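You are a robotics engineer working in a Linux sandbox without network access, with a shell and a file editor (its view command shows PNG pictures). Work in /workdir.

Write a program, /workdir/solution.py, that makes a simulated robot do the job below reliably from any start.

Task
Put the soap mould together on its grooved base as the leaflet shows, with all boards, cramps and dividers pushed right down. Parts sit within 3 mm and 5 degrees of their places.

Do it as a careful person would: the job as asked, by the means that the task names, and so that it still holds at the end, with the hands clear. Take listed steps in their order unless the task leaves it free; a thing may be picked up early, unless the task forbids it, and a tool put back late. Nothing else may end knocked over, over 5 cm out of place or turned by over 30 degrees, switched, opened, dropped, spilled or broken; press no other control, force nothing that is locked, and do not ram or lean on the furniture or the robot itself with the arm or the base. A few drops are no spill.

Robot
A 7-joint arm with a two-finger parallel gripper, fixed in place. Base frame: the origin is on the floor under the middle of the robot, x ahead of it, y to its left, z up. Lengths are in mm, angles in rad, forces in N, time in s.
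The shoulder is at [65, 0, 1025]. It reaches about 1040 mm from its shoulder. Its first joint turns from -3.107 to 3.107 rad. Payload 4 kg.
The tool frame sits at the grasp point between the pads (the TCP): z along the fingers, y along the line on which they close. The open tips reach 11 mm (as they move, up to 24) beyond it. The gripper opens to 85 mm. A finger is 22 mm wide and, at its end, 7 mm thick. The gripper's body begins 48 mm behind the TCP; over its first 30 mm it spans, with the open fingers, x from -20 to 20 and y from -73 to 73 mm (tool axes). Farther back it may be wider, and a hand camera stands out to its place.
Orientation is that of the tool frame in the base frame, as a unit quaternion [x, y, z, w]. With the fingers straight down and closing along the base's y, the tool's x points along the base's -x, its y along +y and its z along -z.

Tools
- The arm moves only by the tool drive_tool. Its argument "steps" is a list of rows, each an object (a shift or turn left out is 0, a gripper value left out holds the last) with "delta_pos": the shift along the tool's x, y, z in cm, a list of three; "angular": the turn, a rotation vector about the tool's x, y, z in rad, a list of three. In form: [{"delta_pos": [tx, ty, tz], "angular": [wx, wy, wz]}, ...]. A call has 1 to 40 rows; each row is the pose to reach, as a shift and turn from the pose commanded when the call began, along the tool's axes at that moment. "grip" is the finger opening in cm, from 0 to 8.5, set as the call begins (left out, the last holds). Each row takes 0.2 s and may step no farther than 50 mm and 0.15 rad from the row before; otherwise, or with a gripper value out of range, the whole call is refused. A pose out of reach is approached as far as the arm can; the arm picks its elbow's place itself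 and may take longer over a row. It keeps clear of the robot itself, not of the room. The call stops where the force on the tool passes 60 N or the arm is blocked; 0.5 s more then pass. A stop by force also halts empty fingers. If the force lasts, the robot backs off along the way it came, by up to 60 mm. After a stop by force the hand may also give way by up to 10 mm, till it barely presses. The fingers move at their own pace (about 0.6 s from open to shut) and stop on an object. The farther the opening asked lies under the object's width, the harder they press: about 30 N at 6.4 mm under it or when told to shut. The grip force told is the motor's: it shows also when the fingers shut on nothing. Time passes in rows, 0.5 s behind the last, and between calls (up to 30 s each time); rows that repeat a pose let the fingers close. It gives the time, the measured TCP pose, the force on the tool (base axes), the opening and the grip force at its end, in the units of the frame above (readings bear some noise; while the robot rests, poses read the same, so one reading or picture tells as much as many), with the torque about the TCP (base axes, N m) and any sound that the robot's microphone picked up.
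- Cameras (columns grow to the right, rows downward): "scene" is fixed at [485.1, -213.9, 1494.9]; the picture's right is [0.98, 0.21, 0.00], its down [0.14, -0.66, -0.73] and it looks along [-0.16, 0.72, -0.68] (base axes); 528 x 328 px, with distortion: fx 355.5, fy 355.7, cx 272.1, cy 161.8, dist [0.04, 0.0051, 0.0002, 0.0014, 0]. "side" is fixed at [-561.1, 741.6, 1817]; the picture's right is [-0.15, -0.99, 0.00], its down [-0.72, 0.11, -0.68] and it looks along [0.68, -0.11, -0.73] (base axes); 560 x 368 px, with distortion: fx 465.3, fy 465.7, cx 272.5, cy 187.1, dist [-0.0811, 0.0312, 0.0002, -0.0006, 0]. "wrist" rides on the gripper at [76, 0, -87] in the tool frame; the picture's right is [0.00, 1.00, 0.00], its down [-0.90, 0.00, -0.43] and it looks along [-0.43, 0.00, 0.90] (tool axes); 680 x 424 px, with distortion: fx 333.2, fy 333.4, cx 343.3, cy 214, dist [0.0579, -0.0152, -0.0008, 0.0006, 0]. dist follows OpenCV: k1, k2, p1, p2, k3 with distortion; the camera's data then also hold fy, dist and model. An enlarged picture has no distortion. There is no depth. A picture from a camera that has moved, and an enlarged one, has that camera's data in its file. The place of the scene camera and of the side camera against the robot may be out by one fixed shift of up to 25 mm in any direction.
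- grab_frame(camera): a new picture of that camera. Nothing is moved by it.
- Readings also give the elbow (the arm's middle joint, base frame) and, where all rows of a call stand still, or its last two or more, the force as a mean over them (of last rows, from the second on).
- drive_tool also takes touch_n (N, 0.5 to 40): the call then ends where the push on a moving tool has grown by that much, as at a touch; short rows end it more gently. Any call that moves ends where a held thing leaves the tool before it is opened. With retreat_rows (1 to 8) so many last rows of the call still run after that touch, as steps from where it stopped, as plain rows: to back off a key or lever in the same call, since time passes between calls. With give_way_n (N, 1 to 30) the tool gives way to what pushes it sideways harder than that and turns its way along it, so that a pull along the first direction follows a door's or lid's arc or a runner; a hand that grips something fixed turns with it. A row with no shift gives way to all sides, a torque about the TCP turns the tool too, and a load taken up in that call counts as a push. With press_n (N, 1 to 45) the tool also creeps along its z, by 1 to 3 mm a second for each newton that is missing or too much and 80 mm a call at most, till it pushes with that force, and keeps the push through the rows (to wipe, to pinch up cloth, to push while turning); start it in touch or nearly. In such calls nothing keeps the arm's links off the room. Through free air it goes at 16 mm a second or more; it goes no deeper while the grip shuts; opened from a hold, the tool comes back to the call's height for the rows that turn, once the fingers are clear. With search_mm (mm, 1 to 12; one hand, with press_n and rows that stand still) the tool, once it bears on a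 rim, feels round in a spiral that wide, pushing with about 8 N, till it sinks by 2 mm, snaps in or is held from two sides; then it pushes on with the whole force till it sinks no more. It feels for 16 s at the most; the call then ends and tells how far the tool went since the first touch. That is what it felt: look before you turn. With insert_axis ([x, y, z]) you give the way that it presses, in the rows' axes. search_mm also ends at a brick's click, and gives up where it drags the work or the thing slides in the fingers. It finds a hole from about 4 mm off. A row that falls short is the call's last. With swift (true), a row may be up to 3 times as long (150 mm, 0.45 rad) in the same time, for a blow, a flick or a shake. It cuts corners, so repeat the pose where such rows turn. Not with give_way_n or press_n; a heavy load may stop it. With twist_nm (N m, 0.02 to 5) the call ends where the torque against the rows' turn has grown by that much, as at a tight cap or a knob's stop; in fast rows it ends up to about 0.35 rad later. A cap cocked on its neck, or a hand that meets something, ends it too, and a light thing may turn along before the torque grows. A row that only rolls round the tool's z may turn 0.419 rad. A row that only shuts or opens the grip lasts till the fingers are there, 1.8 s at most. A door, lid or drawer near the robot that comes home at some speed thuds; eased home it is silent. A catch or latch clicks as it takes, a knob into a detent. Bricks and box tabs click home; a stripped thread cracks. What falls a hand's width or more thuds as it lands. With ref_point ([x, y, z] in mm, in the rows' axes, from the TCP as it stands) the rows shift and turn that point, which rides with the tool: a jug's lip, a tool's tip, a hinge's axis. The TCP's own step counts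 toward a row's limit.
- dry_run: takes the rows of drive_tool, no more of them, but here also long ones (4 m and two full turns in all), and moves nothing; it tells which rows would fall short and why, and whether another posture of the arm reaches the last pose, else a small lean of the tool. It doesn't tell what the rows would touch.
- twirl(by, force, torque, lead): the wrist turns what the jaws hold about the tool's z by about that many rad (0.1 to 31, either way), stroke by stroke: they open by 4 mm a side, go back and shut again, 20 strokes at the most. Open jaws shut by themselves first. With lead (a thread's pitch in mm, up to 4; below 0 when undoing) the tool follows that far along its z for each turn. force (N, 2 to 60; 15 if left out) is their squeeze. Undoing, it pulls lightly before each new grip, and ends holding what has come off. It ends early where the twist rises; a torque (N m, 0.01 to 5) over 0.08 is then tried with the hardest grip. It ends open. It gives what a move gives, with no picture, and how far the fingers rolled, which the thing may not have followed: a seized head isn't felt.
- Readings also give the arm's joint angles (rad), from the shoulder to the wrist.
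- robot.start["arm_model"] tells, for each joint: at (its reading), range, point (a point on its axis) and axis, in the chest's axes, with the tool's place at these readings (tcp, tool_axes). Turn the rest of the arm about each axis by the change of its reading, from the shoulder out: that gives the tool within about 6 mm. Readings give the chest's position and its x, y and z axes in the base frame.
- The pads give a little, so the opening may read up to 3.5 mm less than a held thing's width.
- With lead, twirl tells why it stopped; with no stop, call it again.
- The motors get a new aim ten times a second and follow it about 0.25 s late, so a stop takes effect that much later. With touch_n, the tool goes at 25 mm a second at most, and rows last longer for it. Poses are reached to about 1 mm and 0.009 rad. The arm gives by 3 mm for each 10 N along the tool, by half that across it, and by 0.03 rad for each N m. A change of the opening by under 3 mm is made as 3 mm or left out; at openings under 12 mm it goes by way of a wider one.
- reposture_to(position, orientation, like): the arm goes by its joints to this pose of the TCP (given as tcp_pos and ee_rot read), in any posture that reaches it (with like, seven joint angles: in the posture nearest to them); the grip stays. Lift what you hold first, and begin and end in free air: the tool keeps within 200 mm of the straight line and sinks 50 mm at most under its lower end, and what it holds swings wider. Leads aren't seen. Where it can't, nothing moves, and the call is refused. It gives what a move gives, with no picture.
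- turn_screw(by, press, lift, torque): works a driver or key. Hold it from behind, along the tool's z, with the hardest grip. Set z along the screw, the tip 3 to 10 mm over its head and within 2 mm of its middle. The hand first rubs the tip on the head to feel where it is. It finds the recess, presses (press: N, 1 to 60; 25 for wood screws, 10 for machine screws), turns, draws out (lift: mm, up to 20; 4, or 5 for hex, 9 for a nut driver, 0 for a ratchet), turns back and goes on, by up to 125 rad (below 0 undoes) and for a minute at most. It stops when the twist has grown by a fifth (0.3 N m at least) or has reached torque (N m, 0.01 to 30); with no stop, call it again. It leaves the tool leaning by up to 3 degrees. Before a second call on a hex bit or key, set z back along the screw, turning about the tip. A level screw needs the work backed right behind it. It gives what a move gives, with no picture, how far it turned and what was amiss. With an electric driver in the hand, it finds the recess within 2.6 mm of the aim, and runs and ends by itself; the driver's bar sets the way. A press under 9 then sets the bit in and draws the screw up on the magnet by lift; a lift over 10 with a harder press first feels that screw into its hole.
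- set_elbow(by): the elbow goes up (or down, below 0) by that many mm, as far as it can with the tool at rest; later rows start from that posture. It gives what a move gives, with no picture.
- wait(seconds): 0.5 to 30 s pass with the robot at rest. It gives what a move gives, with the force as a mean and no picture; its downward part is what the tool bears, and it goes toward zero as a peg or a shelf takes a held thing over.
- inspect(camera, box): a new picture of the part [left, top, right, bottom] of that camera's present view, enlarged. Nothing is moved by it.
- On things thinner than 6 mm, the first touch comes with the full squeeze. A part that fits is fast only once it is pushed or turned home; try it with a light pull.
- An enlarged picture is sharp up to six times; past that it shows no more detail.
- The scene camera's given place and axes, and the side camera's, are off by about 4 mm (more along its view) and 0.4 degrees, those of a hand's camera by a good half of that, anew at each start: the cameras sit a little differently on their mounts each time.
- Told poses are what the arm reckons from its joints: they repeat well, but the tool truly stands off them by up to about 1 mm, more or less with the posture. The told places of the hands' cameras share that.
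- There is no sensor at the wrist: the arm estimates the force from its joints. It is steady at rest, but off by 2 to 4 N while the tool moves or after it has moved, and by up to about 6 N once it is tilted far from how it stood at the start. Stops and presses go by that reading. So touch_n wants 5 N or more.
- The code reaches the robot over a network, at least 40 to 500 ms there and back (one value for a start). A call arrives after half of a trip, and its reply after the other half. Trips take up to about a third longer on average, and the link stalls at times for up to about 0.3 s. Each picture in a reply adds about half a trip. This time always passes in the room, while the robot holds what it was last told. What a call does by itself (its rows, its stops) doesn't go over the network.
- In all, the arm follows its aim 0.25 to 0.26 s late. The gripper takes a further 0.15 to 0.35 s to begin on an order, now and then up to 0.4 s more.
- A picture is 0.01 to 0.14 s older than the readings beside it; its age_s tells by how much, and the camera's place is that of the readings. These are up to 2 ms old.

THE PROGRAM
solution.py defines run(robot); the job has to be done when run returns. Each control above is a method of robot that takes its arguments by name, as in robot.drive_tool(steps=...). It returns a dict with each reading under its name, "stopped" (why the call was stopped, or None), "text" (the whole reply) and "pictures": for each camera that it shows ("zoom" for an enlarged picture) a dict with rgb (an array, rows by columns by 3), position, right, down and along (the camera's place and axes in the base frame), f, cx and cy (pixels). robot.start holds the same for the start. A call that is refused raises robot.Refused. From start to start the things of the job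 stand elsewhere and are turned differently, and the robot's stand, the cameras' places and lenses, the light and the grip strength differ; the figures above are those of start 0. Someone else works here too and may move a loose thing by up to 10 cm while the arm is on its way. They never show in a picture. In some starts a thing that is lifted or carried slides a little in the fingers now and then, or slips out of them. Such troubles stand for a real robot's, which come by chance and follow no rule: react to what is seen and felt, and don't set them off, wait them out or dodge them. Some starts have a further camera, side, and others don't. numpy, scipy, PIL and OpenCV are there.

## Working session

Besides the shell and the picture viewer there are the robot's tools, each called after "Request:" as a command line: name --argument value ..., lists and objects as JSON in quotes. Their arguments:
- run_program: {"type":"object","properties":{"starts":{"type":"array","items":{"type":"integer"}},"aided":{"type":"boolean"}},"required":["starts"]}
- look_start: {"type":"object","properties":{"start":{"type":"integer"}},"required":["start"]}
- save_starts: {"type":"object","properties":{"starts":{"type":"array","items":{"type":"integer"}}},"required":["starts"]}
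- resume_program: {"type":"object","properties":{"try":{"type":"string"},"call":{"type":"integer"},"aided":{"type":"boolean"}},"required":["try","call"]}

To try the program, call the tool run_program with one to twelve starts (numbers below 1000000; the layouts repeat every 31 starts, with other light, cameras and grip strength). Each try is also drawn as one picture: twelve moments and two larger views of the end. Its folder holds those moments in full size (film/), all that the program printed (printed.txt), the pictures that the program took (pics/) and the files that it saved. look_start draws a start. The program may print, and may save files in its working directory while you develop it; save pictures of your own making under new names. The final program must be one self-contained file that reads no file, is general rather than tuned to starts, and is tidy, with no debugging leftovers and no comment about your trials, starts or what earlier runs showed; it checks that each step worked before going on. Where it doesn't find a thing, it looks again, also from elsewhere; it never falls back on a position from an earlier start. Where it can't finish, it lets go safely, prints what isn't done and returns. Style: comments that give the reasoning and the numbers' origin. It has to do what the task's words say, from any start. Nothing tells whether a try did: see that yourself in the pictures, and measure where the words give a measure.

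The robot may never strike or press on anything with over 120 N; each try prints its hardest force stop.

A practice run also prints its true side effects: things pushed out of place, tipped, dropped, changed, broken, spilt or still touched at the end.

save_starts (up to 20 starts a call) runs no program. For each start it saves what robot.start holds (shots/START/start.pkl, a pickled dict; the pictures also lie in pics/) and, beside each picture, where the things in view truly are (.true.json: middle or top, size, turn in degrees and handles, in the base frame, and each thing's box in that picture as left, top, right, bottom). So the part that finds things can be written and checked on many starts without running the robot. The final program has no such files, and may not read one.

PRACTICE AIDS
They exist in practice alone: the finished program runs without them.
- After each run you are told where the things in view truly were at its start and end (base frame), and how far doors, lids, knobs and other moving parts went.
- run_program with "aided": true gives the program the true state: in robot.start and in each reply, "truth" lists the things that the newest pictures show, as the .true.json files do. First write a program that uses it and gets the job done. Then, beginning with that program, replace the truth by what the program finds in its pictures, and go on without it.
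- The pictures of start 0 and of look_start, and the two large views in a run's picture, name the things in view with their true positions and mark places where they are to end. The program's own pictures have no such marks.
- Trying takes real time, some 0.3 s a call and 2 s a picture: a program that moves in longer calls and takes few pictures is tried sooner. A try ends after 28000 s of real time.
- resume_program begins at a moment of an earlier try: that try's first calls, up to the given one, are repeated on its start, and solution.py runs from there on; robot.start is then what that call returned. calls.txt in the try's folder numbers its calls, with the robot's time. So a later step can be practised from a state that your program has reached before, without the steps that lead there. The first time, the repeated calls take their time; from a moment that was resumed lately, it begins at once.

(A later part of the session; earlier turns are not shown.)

```bash
cd /workdir && ls -la . src dev bak tmp && wc -l src/*.py && cat src/a_poses.py src/b_shapes.py
```

```text
.:
total 224
drwxr-xr-x 10 agent agent  4096 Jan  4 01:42 .
drwxr-xr-x 22 root  root   4096 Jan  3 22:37 ..
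drwxr-xr-x  3 agent agent  4096 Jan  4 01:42 bak
-rwxr-xr-x  1 agent agent   246 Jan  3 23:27 build.sh
drwxr-xr-x  2 agent agent  4096 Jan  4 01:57 dev
-rwxr-xr-x  1 agent agent    79 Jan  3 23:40 devbuild.sh
-rwxr-xr-x  1 agent agent   309 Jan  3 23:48 lg.sh
-rw-r--r--  1 agent agent 85601 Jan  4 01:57 lib.py
-rw-r--r--  1 agent agent   757 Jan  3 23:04 mont.py
drwxr-xr-x  2 agent agent  4096 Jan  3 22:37 pics
drwxr-xr-x 56 agent agent  4096 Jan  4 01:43 runs
drwxr-xr-x 43 agent agent  4096 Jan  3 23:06 shots
-rw-r--r--  1 agent agent 75760 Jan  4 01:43 solution.py
drwxr-xr-x  2 agent agent  4096 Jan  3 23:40 src
drwxr-xr-x  3 agent agent  4096 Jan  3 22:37 start0
drwxr-xr-x  2 agent agent  4096 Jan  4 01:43 tmp
-rw-r--r--  1 agent agent   287 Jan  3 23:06 truth.py

bak:
total 12
drwxr-xr-x  3 agent agent 4096 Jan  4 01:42 .
drwxr-xr-x 10 agent agent 4096 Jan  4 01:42 ..
drwxr-xr-x  2 agent agent 4096 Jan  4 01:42 src_025

dev:
total 112
drwxr-xr-x  2 agent agent 4096 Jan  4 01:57 .
drwxr-xr-x 10 agent agent 4096 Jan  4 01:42 ..
-rw-r--r--  1 agent agent  979 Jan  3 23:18 an1.py
-rw-r--r--  1 agent agent  527 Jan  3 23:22 an2.py
-rw-r--r--  1 agent agent  554 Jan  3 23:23 an3.py
-rw-r--r--  1 agent agent  835 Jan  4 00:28 crop.py
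-rw-r--r--  1 agent agent  368 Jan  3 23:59 ed.py
-rw-r--r--  1 agent agent 2349 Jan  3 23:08 explib.py
-rw-r--r--  1 agent agent  999 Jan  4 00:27 forces.py
-rw-r--r--  1 agent agent 5531 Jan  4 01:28 harness.py
-rw-r--r--  1 agent agent  859 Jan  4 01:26 jumps.py
-rw-r--r--  1 agent agent  979 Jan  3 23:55 moves.py
-rw-r--r--  1 agent agent  769 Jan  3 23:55 moves2.py
-rw-r--r--  1 agent agent  908 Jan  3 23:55 moves3.py
-rw-r--r--  1 agent agent 1210 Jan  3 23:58 moves4.py
-rw-r--r--  1 agent agent 1058 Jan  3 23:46 show.py
-rw-r--r--  1 agent agent  625 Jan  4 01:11 stroke.py
-rw-r--r--  1 agent agent 1612 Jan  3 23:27 t1.py
-rw-r--r--  1 agent agent 2129 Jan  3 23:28 t2.py
-rw-r--r--  1 agent agent  835 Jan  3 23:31 t3.py
-rw-r--r--  1 agent agent 1897 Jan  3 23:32 t4.py
-rw-r--r--  1 agent agent 1917 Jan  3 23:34 t5.py
-rw-r--r--  1 agent agent 1253 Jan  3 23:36 t6.py
-rw-r--r--  1 agent agent 1639 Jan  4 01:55 t7.py
-rw-r--r--  1 agent agent  974 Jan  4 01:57 t8.py
-rw-r--r--  1 agent agent 2296 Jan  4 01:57 t9.py
-rw-r--r--  1 agent agent 1471 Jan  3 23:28 viz.py

src:
total 108
drwxr-xr-x  2 agent agent  4096 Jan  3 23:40 .
drwxr-xr-x 10 agent agent  4096 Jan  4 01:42 ..
-rw-r--r--  1 agent agent  1351 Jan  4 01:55 a_poses.py
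-rw-r--r--  1 agent agent  6711 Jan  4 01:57 b_shapes.py
-rw-r--r--  1 agent agent 16917 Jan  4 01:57 c_fit.py
-rw-r--r--  1 agent agent  9900 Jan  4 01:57 d_find.py
-rw-r--r--  1 agent agent  7582 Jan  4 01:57 e_arm.py
-rw-r--r--  1 agent agent 18020 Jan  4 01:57 f_bench.py
-rw-r--r--  1 agent agent 15304 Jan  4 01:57 g_plan.py
-rw-r--r--  1 agent agent  9816 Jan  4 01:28 h_job.py

tmp:
total 4524
drwxr-xr-x  2 agent agent    4096 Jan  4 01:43 .
drwxr-xr-x 10 agent agent    4096 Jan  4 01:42 ..
-rw-r--r--  1 agent agent  693138 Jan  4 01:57 a.png
-rw-r--r--  1 agent agent 1163435 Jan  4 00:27 b.png
-rw-r--r--  1 agent agent  137115 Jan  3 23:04 c.png
-rw-r--r--  1 agent agent    7667 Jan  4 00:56 e1.py
-rw-r--r--  1 agent agent    1720 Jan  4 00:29 exp.py
-rw-r--r--  1 agent agent    1691 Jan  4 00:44 exp2.py
-rw-r--r--  1 agent agent    1919 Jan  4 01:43 exp3.py
-rw-r--r--  1 agent agent 2587834 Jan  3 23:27 s0.png
-rw-r--r--  1 agent agent    8693 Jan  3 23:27 t1.pkl
   59 src/a_poses.py
  127 src/b_shapes.py
  338 src/c_fit.py
  183 src/d_find.py
  152 src/e_arm.py
  342 src/f_bench.py
  286 src/g_plan.py
  212 src/h_job.py
 1699 total
import copy
import functools
import itertools

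import cv2
import numpy as np
from scipy import ndimage
from scipy.spatial import cKDTree
from scipy.spatial.transform import Rotation


# ---------------------------------------------------------------------------------------------
# Poses: 4 x 4 matrices, in mm and rad
# ---------------------------------------------------------------------------------------------

def pose(axes, place):
    out = np.eye(4)
    out[:3, :3], out[:3, 3] = axes, place
    return out


def shift(x=0.0, y=0.0, z=0.0):
    return pose(np.eye(3), (x, y, z))


def turn(x=0.0, y=0.0, z=0.0):
    return pose(cv2.Rodrigues(np.array([x, y, z], float))[0], 0.0)


def offset(six):
    """The pose for a shift and a rotation vector; `difference` is its inverse."""
    return shift(*six[:3]) @ turn(*six[3:])


def inverse(a):
    return pose(a[:3, :3].T, -a[:3, :3].T @ a[:3, 3])


def difference(a, b):
    """Shift and rotation vector that lead from pose a to pose b, in a's axes."""
    step = inverse(a) @ b
    return np.r_[step[:3, 3], Rotation.from_matrix(step[:3, :3]).as_rotvec()]


def carry(a, points):
    return np.asarray(points) @ a[:3, :3].T + a[:3, 3]


def heading(a):
    return np.arctan2(a[1, 0], a[0, 0])


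def wrap(angle):
    return (angle + np.pi) % (2 * np.pi) - np.pi


HALF_TURN = turn(z=np.pi)


# ---------------------------------------------------------------------------------------------
# The kit
# ---------------------------------------------------------------------------------------------

ALL = (-999.0, 999.0)


def around(middle, width):
    return middle - width / 2, middle + width / 2


class Shape:
    """A block with square cuts, each given by its ranges in x, y and z.

    The origin is the middle of the underside; x runs along the block, y across it and z up.
    A board that is grooved on one face has that face toward +y.
    """

    def __init__(self, name, size, cuts=(), one_sided=False):
        self.name, self.one_sided = name, one_sided
        self.length, self.width, self.height = size
        limits = [around(0, self.length), around(0, self.width), (0, self.height)]
        planes = [np.unique(np.clip([limits[a]] + [cut[a] for cut in cuts], *limits[a]))
                  for a in range(3)]
        middles = [(p[1:] + p[:-1]) / 2 for p in planes]
        solid = np.ones([len(m) for m in middles], bool)
        for cut in cuts:
            solid[np.ix_(*[(m > low) & (m < high) for m, (low, high) in zip(middles, cut)])] = False
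        self.corners = np.array(list(itertools.product(*limits)))
        self.middle = self.corners.mean(0)
        self.feet = np.outer((1, -1), (self.length / 2, 0, 0))
        self.edges = np.array(list(self._creases(planes, solid)))
        self.boxes = np.array(list(self._boxes(planes, solid)))
        self.outline = np.concatenate([np.linspace(a, b, 2 + int(np.linalg.norm(b - a) / 4))
                                       for a, b in self.edges])

    def landmarks(self):
        """A few points on the longer edges, with the edges' directions and the outer faces that
        they lie in, and a few points inside the shape."""
        points, along = [], []
        for first, last in self.edges[np.ptp(self.edges, axis=1).max(1) > 30]:
            count = int(np.ceil(np.sqrt(np.linalg.norm(last - first) / 6)))
            points += list(np.linspace(first, last, 2 * count + 1)[1::2])
            along += [last - first] * count
        points = np.array(points)
        outward = np.isclose(points, self.corners[-1]) * 1.0 - np.isclose(points, self.corners[0])
        inside = self.middle + lattice(x=(0.42, 0.21), z=(0.3, 0.3))[:, :3] * (self.length, 0, self.height)
        return points, np.array(along), outward, inside[[clearance(self, np.eye(4), [p]) <= 0 for p in inside]]

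    @staticmethod
    def _creases(planes, solid):
        """A line of the grid is an edge where one or three of the four cells round it are solid."""
        for a, b, c in ((0, 1, 2), (1, 2, 0), (2, 0, 1)):
            cells = np.pad(solid, 1).transpose(a, b, c)
            for j, k in itertools.product(range(len(planes[b])), range(len(planes[c]))):
                creased = cells[:, j:j + 2, k:k + 2].sum((1, 2)) % 2
                for run in np.flatnonzero(np.diff(creased)).reshape(-1, 2):
                    edge = np.empty((2, 3))
                    edge[:, a], edge[:, b], edge[:, c] = planes[a][run], planes[b][j], planes[c][k]
                    yield edge

    @staticmethod
    def _boxes(planes, solid):
        """A few boxes that fill the shape, for telling what it hides."""
        left = solid.copy()
        while left.any():
            low = np.argwhere(left)[0]
            high = low + 1
            for a, step in enumerate(np.eye(3, dtype=int)):
                while high[a] < solid.shape[a] and solid[tuple(map(slice, low, high + step))].all():
                    high = high + step
            left[tuple(map(slice, low, high))] = False
            yield [[planes[a][corner[a]] for a in range(3)] for corner in (low, high)]


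# The kit's sizes, as measured in enlarged pictures. Every joint has about 1 mm of play.
SIDE_Y = 62.0           # the base's grooves, from its middle line
GROOVE_FLOOR = 15.0     # their floor, over the base's underside
END_X = 122.5           # the sides' upright grooves, from their middle
CRAMP_X = 147.0         # the sides' notches
NOTCH_FLOOR = 54.0      # their floor, over the side's underside
CRAMP_LEG = 24.0        # how far a cramp's legs reach under its bar
CRAMP_SPAN = 139.0      # the room between them
SLOT_X = (-59.0, 0.0, 59.0)               # the long divider's slots
SLOT_DEPTH = 35.0
RACK_X = (-67.5, -22.5, 22.5, 67.5)       # the holder's slots
RACK_FLOOR = 8.0

BASE = Shape("base", (360, 176, 22),
             [(around(0, 327.4), around(s * SIDE_Y, 15), (GROOVE_FLOOR, 99)) for s in (-1, 1)])
SIDE = Shape("long side", (326, 14, 62),
             [(around(s * END_X, 15), (2, 99), ALL) for s in (-1, 1)]
             + [(around(s * CRAMP_X, 17), ALL, (NOTCH_FLOOR, 99)) for s in (-1, 1)], one_sided=True)
END = Shape("short end", (119, 14, 55), [(around(0, 5), (0, 99), ALL)], one_sided=True)
CRAMP = Shape("cramp", (169, 16, 44), [(around(0, CRAMP_SPAN), ALL, (-9, CRAMP_LEG))])
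LONG = Shape("long divider", (243, 4, 70), [(around(x, 5), ALL, (SLOT_DEPTH - 0.5, 99)) for x in SLOT_X])
SHORT = Shape("short divider", (109, 4, 70), [(around(0, 5), ALL, (-9, SLOT_DEPTH + 0.5))])
HOLDER = Shape("holder", (180, 90, 30), [(around(x, 5), ALL, (RACK_FLOOR, 99)) for x in RACK_X])
BAR = Shape("bar of a cramp", (CRAMP.length, CRAMP.width, CRAMP.height - CRAMP_LEG))
DIVIDERS = (LONG, SHORT)
TIGHT = (CRAMP, LONG, SHORT)    # these drag in their joints with 5 to 20 N, both in and out

LIMB = Shape("upper arm or forearm", (100, 100, 460))
HAND_CAMERA = Shape("hand camera", (66, 96, 66))
CAMERA_BODY = shift(68, 0, -140)        # its place in the tool frame
PAD = Shape("finger pad", (22, 6.5, 37.5))
# The corners of its tip are rounded, so the edges across them aren't there.
PAD.edges = PAD.edges[(PAD.edges[:, 0, 2] == 0) | (PAD.edges[:, 0, 1] == PAD.edges[:, 1, 1])]


class Hand:
    """The gripper at some opening, as boxes in the tool frame."""

    def __init__(self, opening):
        pad = opening / 2
        # The tips swing on an arc, from 11 mm beyond the TCP when open to 24 mm when shut.
        self.tip = 24 - 13 * (opening / 85) ** 3
        finger = np.array([[(-11, pad, self.tip - 40), (11, pad + 8, self.tip)],
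                           [(-11, pad, self.tip - 50), (11, pad + 15, self.tip - 17)],
                           [(-14, pad, self.tip - 60), (14, pad + 26, self.tip - 38)],
                           [(-20, pad, -90), (20, min(pad + 38, 73), self.tip - 48)],
                           [(-20, pad, -90), (20, min(pad + 55, 73), self.tip - 66)]])
        other = np.sort(finger * [1, -1, 1], axis=1)
        self.boxes = np.array([*finger, *other, [(-40, -45, -310), (40, 45, -70)]])
```

```bash
cd /workdir && cat src/c_fit.py
```

```text
# ---------------------------------------------------------------------------------------------
# Measuring: the shapes' edges are fitted to the edges in the pictures
# ---------------------------------------------------------------------------------------------

class Link:
    """An uncertain pose: its estimate, what is expected of it and the expected error per axis."""

    def __init__(self, expected, spread=()):
        self.expect(expected, spread)

    def expect(self, expected, spread):
        self.value, self.expected = expected, expected
        self.spread = np.array(spread, float)


def spread(mm, rad):
    return (mm,) * 3 + (rad,) * 3


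def chained(links):
    """The pose in the base frame behind each link of a chain."""
    return list(itertools.accumulate((link.value for link in links), np.matmul))


def clearance(shape, place, points):
    """How far the nearest of the points is from a shape at that place; below 0 if it is inside."""
    points = carry(inverse(place), points).T.copy()
    outside = np.maximum(shape.boxes[:, 0, :, None] - points, points - shape.boxes[:, 1, :, None])
    return outside.max(1).min(initial=99)


class Body:
    """A shape at the end of a chain of links, one of which is its own."""

    def __init__(self, shape, links):
        self.shape, self.links, self.link = shape, links, links[-1]

    def attach(self, links, place, error, pivot=np.eye(4)):
        """Hangs the body on another chain. Its own link then moves it in the axes of the pivot."""
        self.link = Link(place @ pivot, error)
        self.links = links + [self.link, Link(inverse(pivot))]

    @property
    def pose(self):
        return chained(self.links)[-1]

    @property
    def corners(self):
        return carry(self.pose, self.shape.corners)

    @property
    def upright(self):
        return self.pose[2, 2] > np.cos(0.4)

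    def hides(self, points, eye):
        """For each point, whether this body stands between it and the eye."""
        back = inverse(self.pose)
        points, eye = carry(back, points), carry(back, eye)
        enter, leave = 0.0, 1.0
        for axis in range(3):
            # Boxes are taken a hair smaller, so that an edge isn't hidden by its own faces.
            low, high = (self.shape.boxes[:, :, axis] + (0.03, -0.03)).T[:, :, None] - points[:, axis]
            ray = eye[axis] - points[:, axis] + 1e-9
            low, high = low / ray, high / ray
            enter = np.maximum(enter, np.minimum(low, high))
            leave = np.minimum(leave, np.maximum(low, high))
        return (enter < leave).any(0)

    def overlaps(self, other):
        """Whether the line along this body's upper half runs into the other."""
        line = np.outer(np.linspace(-0.45, 0.45, 30), (self.shape.length, 0, 0))
        line[:, 2] = 0.8 * self.shape.height
        return clearance(other.shape, other.pose, carry(self.pose, line)) < 1.5


def camera_pose(picture):
    axes = np.column_stack([picture[name] for name in ("right", "down", "along")])
    return pose(Rotation.from_matrix(axes).as_matrix(), picture["position"])


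class View:
    """A picture without its distortion, and the chain of links that leads to its camera."""

    def __init__(self, picture, links, screens=()):
        self.picture, self.links = picture, links
        self.f, self.middle = picture["f"], np.array([picture["cx"], picture["cy"]])
        self.image = np.asarray(picture["rgb"], np.float32)
        self.size = np.array(self.image.shape[1::-1])
        self.valid = np.ones(self.image.shape[:2], bool)
        if "dist" in picture:
            plain = np.array([[self.f, 0, self.middle[0]], [0, self.f, self.middle[1]], [0, 0, 1]])
            lens = plain.copy()
            lens[1, 1] = picture["fy"]
            u, v = cv2.initUndistortRectifyMap(lens, np.array(picture["dist"], float), None, plain,
                                               tuple(self.size.tolist()), cv2.CV_32FC1)
            self.image = cv2.remap(self.image, u, v, cv2.INTER_CUBIC, borderMode=cv2.BORDER_REPLICATE)
            self.valid = (u >= 0) & (v >= 0) & (u <= self.size[0] - 1) & (v <= self.size[1] - 1)
        coarse = np.moveaxis(np.mgrid[2:self.size[0]:4, 2:self.size[1]:4], 0, -1)
        eye = self.pose[:3, 3]
        far, behind = eye + 3000 * self.rays(coarse.reshape(-1, 2)), np.zeros(coarse.shape[:2], np.float32)
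        for screen in screens:
            behind[screen.hides(far, eye).reshape(behind.shape)] = 1
        self.valid &= cv2.resize(behind.T, tuple(self.size.tolist())) < 0.5
        self.valid = cv2.erode(self.valid.astype(np.uint8), np.ones((9, 9)), borderValue=0) > 0

    @property
    def pose(self):
        return chained(self.links)[-1]

    def project(self, points):
        """The pixels of points in the base frame, and their depths."""
        local = carry(inverse(self.pose), points)
        depth = np.maximum(local[..., 2], 1.0)
        return self.f * local[..., :2] / depth[..., None] + self.middle, depth

    def rays(self, pixels):
        flat = (pixels - self.middle) / self.f
        return np.concatenate([flat, np.ones_like(flat[..., :1])], -1) @ self.pose[:3, :3].T

    def onto_level(self, pixels, z):
        """Where the pixels' rays meet the level plane at height z."""
        eye, rays = self.pose[:3, 3], self.rays(pixels)
        return eye + rays * (z - eye[2]) / np.minimum(rays[..., 2:], -1e-3)

    def cells(self, points):
        """The rows and columns of points; those outside fall on the picture's invalid rim."""
        pixels = np.clip(np.rint(self.project(points)[0]), 0, self.size - 1).astype(int)
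        return pixels[..., 1], pixels[..., 0]

    def frames(self, points):
        return (abs(self.project(points)[0] / self.size - 0.5) < 0.5).all(-1)

    def without(self, bodies):
        """The same view with the edges of these bodies masked."""
        known, mask = Probes(self, bodies, (), 1), self.valid.astype(np.uint8)
        pieces = known.pixels[:, None] + known.span[:, None] * [[-0.7], [0.7]]
        cv2.polylines(mask, np.rint(pieces).astype(np.int32), False, 0, 3)
        masked = copy.copy(self)
        masked.valid = mask > 0
        return masked

    def sees(self, points, bodies=()):
        """For each point, whether it is in the picture and hidden by neither hand nor bodies."""
        seen = self.valid[self.cells(points)]
        for body in bodies:
            seen[seen] = ~body.hides(points[seen], self.pose[:3, 3])
        return seen

    def colours(self, pixels):
        grid = pixels.reshape(len(pixels), -1, 2).astype(np.float32)
        out = cv2.remap(self.image, grid, None, cv2.INTER_LINEAR, borderMode=cv2.BORDER_REPLICATE)
        return out.reshape(pixels.shape[:-1] + (3,))

    def redness(self):
        """About -0.08 on the green bench, 0 on the white dividers and over 0.15 on all wood."""
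        red, green, _ = cv2.split(cv2.GaussianBlur(self.image, (0, 0), 0.8))
        return (red - green) / (red + green + 8)

    def segments(self):
        """Straight lines in brightness and in hue (dark wood differs from the bench only in hue)."""
        planes = 16 * np.sqrt(self.image[..., 0].clip(0)), 100 + 400 * self.redness
        found = [cv2.createLineSegmentDetector().detect(plane.clip(0, 255).astype(np.uint8))[0]
                 for plane in planes]
        return np.concatenate([np.zeros((0, 2, 2))]
                              + [lines.reshape(-1, 2, 2) for lines in found if lines is not None])

    def slopes(self):
        """How clearly an edge runs near each pixel (0 to 1), with its normal's angle doubled."""
        image = np.log(cv2.GaussianBlur(self.image, (0, 0), 0.7).clip(0) + 20)
        slope = cv2.Sobel(image, -1, 1, 0) / 8 + 1j * cv2.Sobel(image, -1, 0, 1) / 8
        doubled = ndimage.gaussian_filter((slope ** 2).sum(2), 1.3)
        return doubled / (abs(doubled) + 0.04 ** 2)


class Probes:
    """Short pieces of the bodies' visible edges in one view, each with the contrast across it."""

    PIECE = 12          # px; averaging along a piece brings out faint wood-on-wood edges in the grain
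    SCATTER = 0.3       # px; the error of one piece
    ROUNDING = 0.15     # mm; that of a whole edge, since the real ones are rounded by half a millimetre

    def __init__(self, view, bodies, others, reach):
        self.view, self.bodies = view, bodies
        self._lay_out(list(bodies) + list(others))
        if len(self.owner):
            self._read_contrast(reach)

    def _lay_out(self, hiders):
        view = self.view
        edges = np.concatenate([body.shape.edges for body in self.bodies])
        placed = np.concatenate([carry(body.pose, body.shape.edges) for body in self.bodies])
        owner = np.repeat(np.arange(len(self.bodies)), [len(b.shape.edges) for b in self.bodies])
        ends = view.project(placed)[0]
        count = np.linalg.norm(ends[:, 1] - ends[:, 0], axis=1) / self.PIECE
        count = np.clip(np.ceil(count), 1, 80).astype(int)
        edge = np.repeat(np.arange(len(edges)), count)
        index = np.arange(len(edge)) - np.repeat(np.cumsum(count) - count, count)

        def along(lines, part):
            share = ((index + part) / count[edge])[:, None]
            return lines[edge, 0] + (lines[edge, 1] - lines[edge, 0]) * share

        first, last = along(placed, 0.15), along(placed, 0.85)
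        span = view.project(last)[0] - view.project(first)[0]
        length = np.linalg.norm(span, axis=1)
        keep = length > 2
        keep[keep] = view.sees(first[keep], hiders)
        keep[keep] = view.sees(last[keep], hiders)
        self.points, self.edge, self.owner = along(edges, 0.5)[keep], edge[keep], owner[edge[keep]]
        self.pixels, depth = view.project(along(placed, 0.5)[keep])
        self.span, self.px_per_mm = span[keep], view.f / depth
        self.normal = self.span[:, ::-1] * [1, -1] / length[keep, None]
        # Shading shifts a whole edge alike, so a long edge doesn't count for all of its pieces.
        pieces = np.bincount(self.edge, minlength=1)[self.edge]
        self.weight = np.minimum(length[keep] / 7, 1) / (1 + pieces / 8)
        # Two edges under 2.5 px apart blur into one, which then tells little about either.
        a, b = cKDTree(self.pixels).query_pairs(self.PIECE, output_type="ndarray").T
        gap = self.pixels[a] - self.pixels[b]
        merged = ((self.edge[a] != self.edge[b])
                  & (abs((self.normal[a] * self.normal[b]).sum(1)) > 0.95)
                  & (abs((gap * self.normal[a]).sum(1)) < 2.5)
                  & (np.linalg.norm(gap, axis=1) < 1 + 0.5 * (length[keep][a] + length[keep][b])))
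        self.weight[np.r_[a[merged], b[merged]]] *= 0.25
        self.certainty = 1 / (self.SCATTER ** 2 / self.weight + pieces * (self.ROUNDING * self.px_per_mm) ** 2)

    def _read_contrast(self, reach):
        self.radius = int(np.clip(reach * np.median(self.px_per_mm), 3, 110)) + 6
        across = np.arange(-self.radius, self.radius + 1.0)
        grid = (self.pixels[:, None, None] + self.normal[:, None, None] * across[:, None, None]
                + self.span[:, None, None] * np.linspace(-0.5, 0.5, 7)[:, None])
        profile = self.view.colours(grid).mean(2)
        slope = np.linalg.norm(ndimage.gaussian_filter1d(profile, 0.8, 1, order=1), axis=2)
        # Broad slopes are soft shadows and grain. What is left is rated against the brightness
        # nearby, so that an edge in the arm's shadow counts like one in the light.
        sharp = slope - ndimage.grey_opening(slope, size=(1, 11))
        level = ndimage.uniform_filter1d(np.linalg.norm(profile, axis=2), 7, 1)
        ratio = (sharp / (1.5 + 0.02 * level)) ** 1.5
        self.contrast = ratio / (1 + ratio)
        left, mid, right = slope[:, :-2], slope[:, 1:-1], slope[:, 2:]
        peaks = np.where((mid > left) & (mid >= right), self.contrast[:, 1:-1], 0)
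        places = across[1:-1] + np.clip((right - left) / (4 * mid - 2 * (left + right) + 1e-6), -1, 1)
        best = np.argsort(-peaks, axis=1)[:, :6]
        self.peak_at = np.take_along_axis(places, best, 1)
        self.peak_contrast = np.take_along_axis(peaks, best, 1)

    def follow(self):
        """Each piece as things now stand: its place, how far it has moved across itself in the
        picture (px), and how that changes as it moves in the base frame."""
        poses = np.array([body.pose for body in self.bodies])[self.owner]
        places = np.einsum("nij,nj->ni", poses[:, :3, :3], self.points) + poses[:, :3, 3]
        pixels, depth = self.view.project(places)
        moved = ((pixels - self.pixels) * self.normal).sum(1)
        inward = -((pixels - self.view.middle) * self.normal).sum(1)
        gain = np.c_[self.view.f * self.normal, inward] / depth[:, None]
        return places, moved, gain @ self.view.pose[:3, :3].T

    def jacobian(self, links):
        places, _, gain = self.follow()
        out = np.zeros((len(places), len(links), 6))
        chains = [(body.links, self.owner == i, 1) for i, body in enumerate(self.bodies)]
        for chain, rows, sign in chains + [(self.view.links, self.owner >= 0, -1)]:
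            for link, at in zip(chain, chained(chain)):
                if link in links:
                    lever = np.cross(places[rows] - at[:3, 3], gain[rows])
                    out[rows, links.index(link)] += sign * np.c_[gain[rows] @ at[:3, :3],
                                                                 lever @ at[:3, :3]]
        return out.reshape(len(places), -1)

    def match(self, mm):
        """For each piece, the way to the likeliest edge within about that many mm, and its trust."""
        misses = self.peak_at - self.follow()[1][:, None]
        width = np.maximum(mm * self.px_per_mm, 0.8)[:, None]
        trust = self.peak_contrast * np.exp(-0.5 * (misses / width) ** 2)
        best = np.arange(len(misses)), trust.argmax(1)
        return misses[best], trust[best]


def probe(views, bodies, others, reach):
    sets = (Probes(view, bodies, others, reach) for view in views)
    return [probes for probes in sets if len(probes.owner)]


def fit(views, bodies, links, others=(), reach=1.5):
    """Adjusts the links so that the bodies' edges meet those in the views, from up to about
    `reach` mm off. `others` only hide."""
    prior = np.concatenate([link.spread for link in links]) ** -2.0
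    for widths in (np.geomspace(reach, 0.4, 5), (0.4, 0.3, 0.2, 0.2)):
        sets = probe(views, bodies, others, 2.5 * widths[0])
        jacobians = [probes.jacobian(links) for probes in sets]
        for width in widths:
            normal = np.diag(prior)
            pull = prior * np.concatenate([difference(link.value, link.expected) for link in links])
            for probes, jacobian in zip(sets, jacobians):
                miss, trust = probes.match(width)
                weighted = jacobian.T * (trust * probes.certainty)
                normal += weighted @ jacobian
                pull += weighted @ miss
            for link, step in zip(links, np.linalg.solve(normal, pull).reshape(-1, 6)):
                link.value = link.value @ offset(step)


def search(views, bodies, link, steps, others=()):
    """Which of the link's steps (rows of six) lays the bodies' edges on the most contrast, and by
    how many edge pieces' worth it beats staying. This gets past the neighbouring edges on which
    a fit from farther off would catch."""
    size = max(body.shape.length for body in bodies) / 2
    reach = abs(steps[:, :3]).max() * 1.4 + abs(steps[:, 3:]).max() * size
    score = -1e-3 * np.linalg.norm(steps * spread(1, size), axis=1)     # the shortest in a tie
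    for probes in probe(views, bodies, others, reach):
        contrast = np.pad(probes.contrast * probes.weight[:, None], ((0, 0), (1, 1)))
        for gain, row in zip(probes.jacobian([link]), contrast):
            score += row.take((steps @ gain + probes.radius + 1.5).astype(int), mode="clip")
            score -= row[probes.radius + 1]
    return steps[score.argmax()], score.max()


def lattice(**axes):
    """All steps on a grid; each named axis is given as (limit, spacing)."""
    ranges = []
    for name in ("x", "y", "z", "roll", "pitch", "yaw"):
        limit, spacing = axes.get(name, (0, 1))
        count = int(round(limit / spacing))
        ranges.append(np.arange(-count, count + 1) * spacing)
    return np.stack(np.meshgrid(*ranges), -1).reshape(-1, 6)


def support(views, bodies, others=(), mm=0.4):
    """How well the bodies' visible edges show in the views (0 to 1), and how many pieces are visible."""
    found = total = 0.0
    for probes in probe(views, bodies, others, 2 * mm):
        found += (probes.match(mm)[1] * probes.weight).sum()
        total += probes.weight.sum()
    return found / max(total, 1.0), total
```

```bash
cd /workdir && cat src/d_find.py
```

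```text
# ---------------------------------------------------------------------------------------------
# Finding: a part's top face is a level rectangle of known size, height and colour
# ---------------------------------------------------------------------------------------------

def rectangles(views, length, width, z):
    """Middles (x + iy) and directions of the rectangles at height z that have one of the views'
    straight lines on a long edge."""
    middles, directions = [np.zeros(0, complex)], [np.zeros(0, complex)]
    for view in views:
        for first, last in view.onto_level(view.segments, z) @ [1, 1j, 0]:
            size = abs(last - first)
            if max(25 + 0.1 * length, 0.6 * width) < size < 1.1 * length:
                along = (last - first) / size
                slack = abs(length - size) / 2 + 2
                places = np.arange(-slack, slack, 2.5) + np.array([[0.5j], [-0.5j]]) * width
                middles.append((first + last) / 2 + along * places.ravel())
                directions.append(np.full(places.size, along))
    return np.concatenate(middles), np.concatenate(directions)


def at_level(flat, z):
    return np.stack([flat.real, flat.imag, np.full(flat.shape, z)], -1)


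def coloured(views, points, white):
    """For each row of points, the share that shows wood, or a divider's white."""
    hits = seen = 0.0
    for view in views:
        cells = view.cells(points)
        if white:
            bench = np.median(view.image[::8, ::8, 2])
            fitting = (abs(view.redness[cells]) < 0.11) & (view.image[cells][..., 2] > 1.7 * bench)
        else:
            fitting = view.redness[cells] > 0.07
        hits, seen = hits + (fitting & view.valid[cells]), seen + view.valid[cells]
    return ((hits + 0.04) / (seen + 0.1)).mean(-1)


def outlined(views, points, along, facing=lambda eye: True):
    """For each row of points, how well edges run through them in the directions `along`."""
    hits = seen = 0.0
    for view in views:
        cells, eye = view.cells(points), view.pose[:3, 3]
        sight = np.cross(points - eye, along) @ view.pose[:3, :2] @ [1, -1j] + 1e-9     # an edge's normal
        counts = view.valid[cells] & facing(eye)
        hits = hits + np.maximum((view.slopes[cells] * sight / sight.conj()).real, 0) * counts
        seen = seen + counts
    return ((hits + 0.03) / (seen + 0.1)).mean(-1)


def top_faces(views, length, width, z, white=False, count=5):
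    """The likeliest places of such a face: (score, pose of its middle), the best first."""
    middles, along = (column[:, None] for column in rectangles(views, length, width, z))
    stations = np.linspace(-0.47, 0.47, 14) * length
    inside = middles + along * (stations + 0.2j * width * (-1) ** np.arange(14))
    score = coloured(views, at_level(inside, z), white)
    middles, along, score = (column[score > 0.55] for column in (middles, along, score))
    for sign in (-1, 1):
        edge = middles + along * (stations + 0.5j * sign * width)
        end = middles + along * (0.5 * sign * length + 1j * width * np.linspace(-0.3, 0.3, 5))
        score = score * outlined(views, at_level(edge, z), at_level(along, 0))
        score = score * (0.2 + 0.8 * outlined(views, at_level(end, z), at_level(1j * along, 0)))
    found = []
    while len(found) < count and score.max(initial=0) > 0.05:
        best = score.argmax()
        middle, direction = middles[best, 0], along[best, 0]
        found.append((score[best], shift(middle.real, middle.imag, z) @ turn(z=np.angle(direction))))
        apart = (middles[:, 0] - middle) / direction
        score[(abs(apart.real) < length / 3) & (abs(apart.imag) < 3 + width / 3)] = 0
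    return found


def face_grooves(views, body):
    """Turns a board that is grooved on one face the right way round: seen from above, the
    grooves are dark gaps in its bright top."""
    shape, link = body.shape, body.link
    gaps = [(x, 4.5, shape.height) for x in (-END_X, END_X)] if shape is SIDE else [(0, 3.5, shape.height)]
    darker = 0.0
    for view, gap in itertools.product(views, gaps):
        pair = carry(body.pose, [gap, np.multiply(gap, (1, -1, 1))])
        if view.sees(pair).all():
            darker += np.diff(view.colours(view.project(pair)[0])[:, 0])[0]
    if darker < 0:
        link.value, link.expected = link.value @ HALF_TURN, link.expected @ HALF_TURN
    return abs(darker)


# ---------------------------------------------------------------------------------------------
# Finding a fallen part: one of its edges is placed by two views, and the part is turned about it
# ---------------------------------------------------------------------------------------------

def new_lines(view, white):
    """The view's straight lines that aren't masked and have a part's colour on a side."""
    lines = view.segments[np.linalg.norm(np.diff(view.segments, axis=1)[:, 0], axis=1) > 18]
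    run = np.diff(lines, axis=1)
    aside = 1.5 * run[..., ::-1] * (1, -1) / np.linalg.norm(run, axis=2, keepdims=True)
    pixels = lines[:, :1] + run * np.linspace(0.1, 0.9, 6)[:, None]
    shares = [coloured([view], view.pose[:3, 3] + 400 * view.rays(pixels + way), white) for way in (aside, -aside)]
    return lines[np.maximum(*shares) > 0.6]


def lines_in_space(views, level, white, count=70):
    """The likeliest straight edges near the bench, each as its two ends."""
    rays, found = [view.rays(new_lines(view, white)) for view in views], [np.zeros((0, 2, 3))]
    for (view, own), (other, theirs) in itertools.permutations(zip(views, rays), 2):
        eye, normals = view.pose[:3, 3], np.cross(theirs[:, 0], theirs[:, 1])
        depths = normals @ (other.pose[:3, 3] - eye) / (own @ normals.T + 1e-9)
        ends = eye + own[:, None] * depths.transpose(0, 2, 1)[..., None]
        # The edge's middle has to lie between the ends of the other view's line, too.
        middles = ends.mean(2) - other.pose[:3, 3]
        between = (np.cross(middles, theirs[:, 0]) * np.cross(middles, theirs[:, 1])).sum(2) < 0
        found.append(ends[between & (abs(ends[..., 2] - level - 165) < 170).all(2)])
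    ends = np.concatenate(found)
    ends = ends[np.linalg.norm(ends[:, 1] - ends[:, 0], axis=1) > 28]
    run = np.diff(ends, axis=1)
    score = outlined(views, ends[:, :1] + run * np.linspace(0.05, 0.95, 8)[:, None], run)
    score *= np.linalg.norm(run[:, 0], axis=1) ** 0.2
    best = []
    while len(best) < count and score.max(initial=0) > 0:
        best.append(ends[score.argmax()])
        first, last = best[-1]
        off = np.linalg.norm(np.cross(ends - first, last - first), axis=2) / np.linalg.norm(last - first)
        score[off.max(1) < 3] = 0
    return best


def likeness(views, shape, places):
    """How much the views look like the shape in each of the places."""
    def placed(points):
        return np.einsum("nij,mj->nmi", places[:, :3, :3], points)

    points, along, outward, inside = shape.landmarks
    views = [view for view in views if view.frames(places[:, :3, 3]).mean() > 0.3]

    def facing(eye):
        local = np.einsum("nij,ni->nj", places[:, :3, :3], eye - places[:, :3, 3])
        return ((local[:, None] - points) * outward).max(2) > 0

    if not views:
        return np.zeros(len(places))
    return (outlined(views, placed(points) + places[:, None, :3, 3], placed(along), facing)
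            * coloured(views, placed(inside) + places[:, None, :3, 3], shape in DIVIDERS))


def fallen_places(views, shape, level, count=8):
    """The likeliest poses of a part that may lie in any way, the best first."""
    corner = shift(0, -shape.width / 2, -shape.height)
    crosswise = turn(y=np.pi / 2) @ shift(shape.length / 2, -shape.width / 2, -shape.height / 2)
    rolls = np.array([way @ turn(x=angle) for way in (np.eye(4), HALF_TURN) for angle in np.arange(0, 6.28, 0.05)])
    rated = []
    for first, last in lines_in_space(views, level, shape in DIVIDERS):
        size = np.linalg.norm(last - first)
        line = pose(Rotation.align_vectors(last - first, (1, 0, 0))[0].as_matrix(), (first + last) / 2)
        for edge, length in ((corner, shape.length), (crosswise, shape.height)):
            turned = line @ rolls
            turned = turned[((turned @ edge)[:, 2] @ np.c_[shape.corners, np.ones(8)].T).min(1) > level - 6]
            if not 0.2 * length < size < length + 15 or not len(turned):
                continue
            slides = np.array([shift(x) for x in lattice(x=(abs(length - size) / 2 + 3, 2.5))[:, 0]])
            for best in turned[np.argsort(-likeness(views, shape, turned @ edge))[:3]]:
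                scores = likeness(views, shape, best @ slides @ edge)
                rated.append((scores.max(), best @ slides[scores.argmax()] @ edge))
    found = []
    for _, place in sorted(rated, key=lambda entry: -entry[0]):
        middle = carry(place, shape.middle)
        if all(np.linalg.norm(middle - carry(other, shape.middle)) > 4 for other in found):
            found.append(place)
    return found[:count]


def free_room(views, level, middle):
    """A function that tells how far points are from all that doesn't look like the bare bench."""
    cells = np.moveaxis(np.mgrid[-80:81, -80:81], 0, -1) * 10.0 + middle[:2]
    points = at_level(cells @ [1, 1j], level)
    colours = np.array([np.log(cv2.blur(view.image, (5, 5)).clip(0) + 10)[view.cells(points)] for view in views])
    seen = np.array([view.sees(points) for view in views])
    colours -= np.median(colours[seen & (colours[..., 0] < colours[..., 1] + 0.05)], axis=0)
    bare = (np.ptp(colours, axis=-1) < 0.25) & (abs(colours.mean(-1) + 0.1) < 0.6)
    free = (bare & seen).sum(0) > 0.6 * seen.sum(0)
    room = 10 * ndimage.distance_transform_edt(ndimage.median_filter(free, 5))      # scuffs don't count
    return lambda points: ndimage.map_coordinates(room, np.moveaxis((points - middle)[..., :2], -1, 0) / 10 + 80, order=1)
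```

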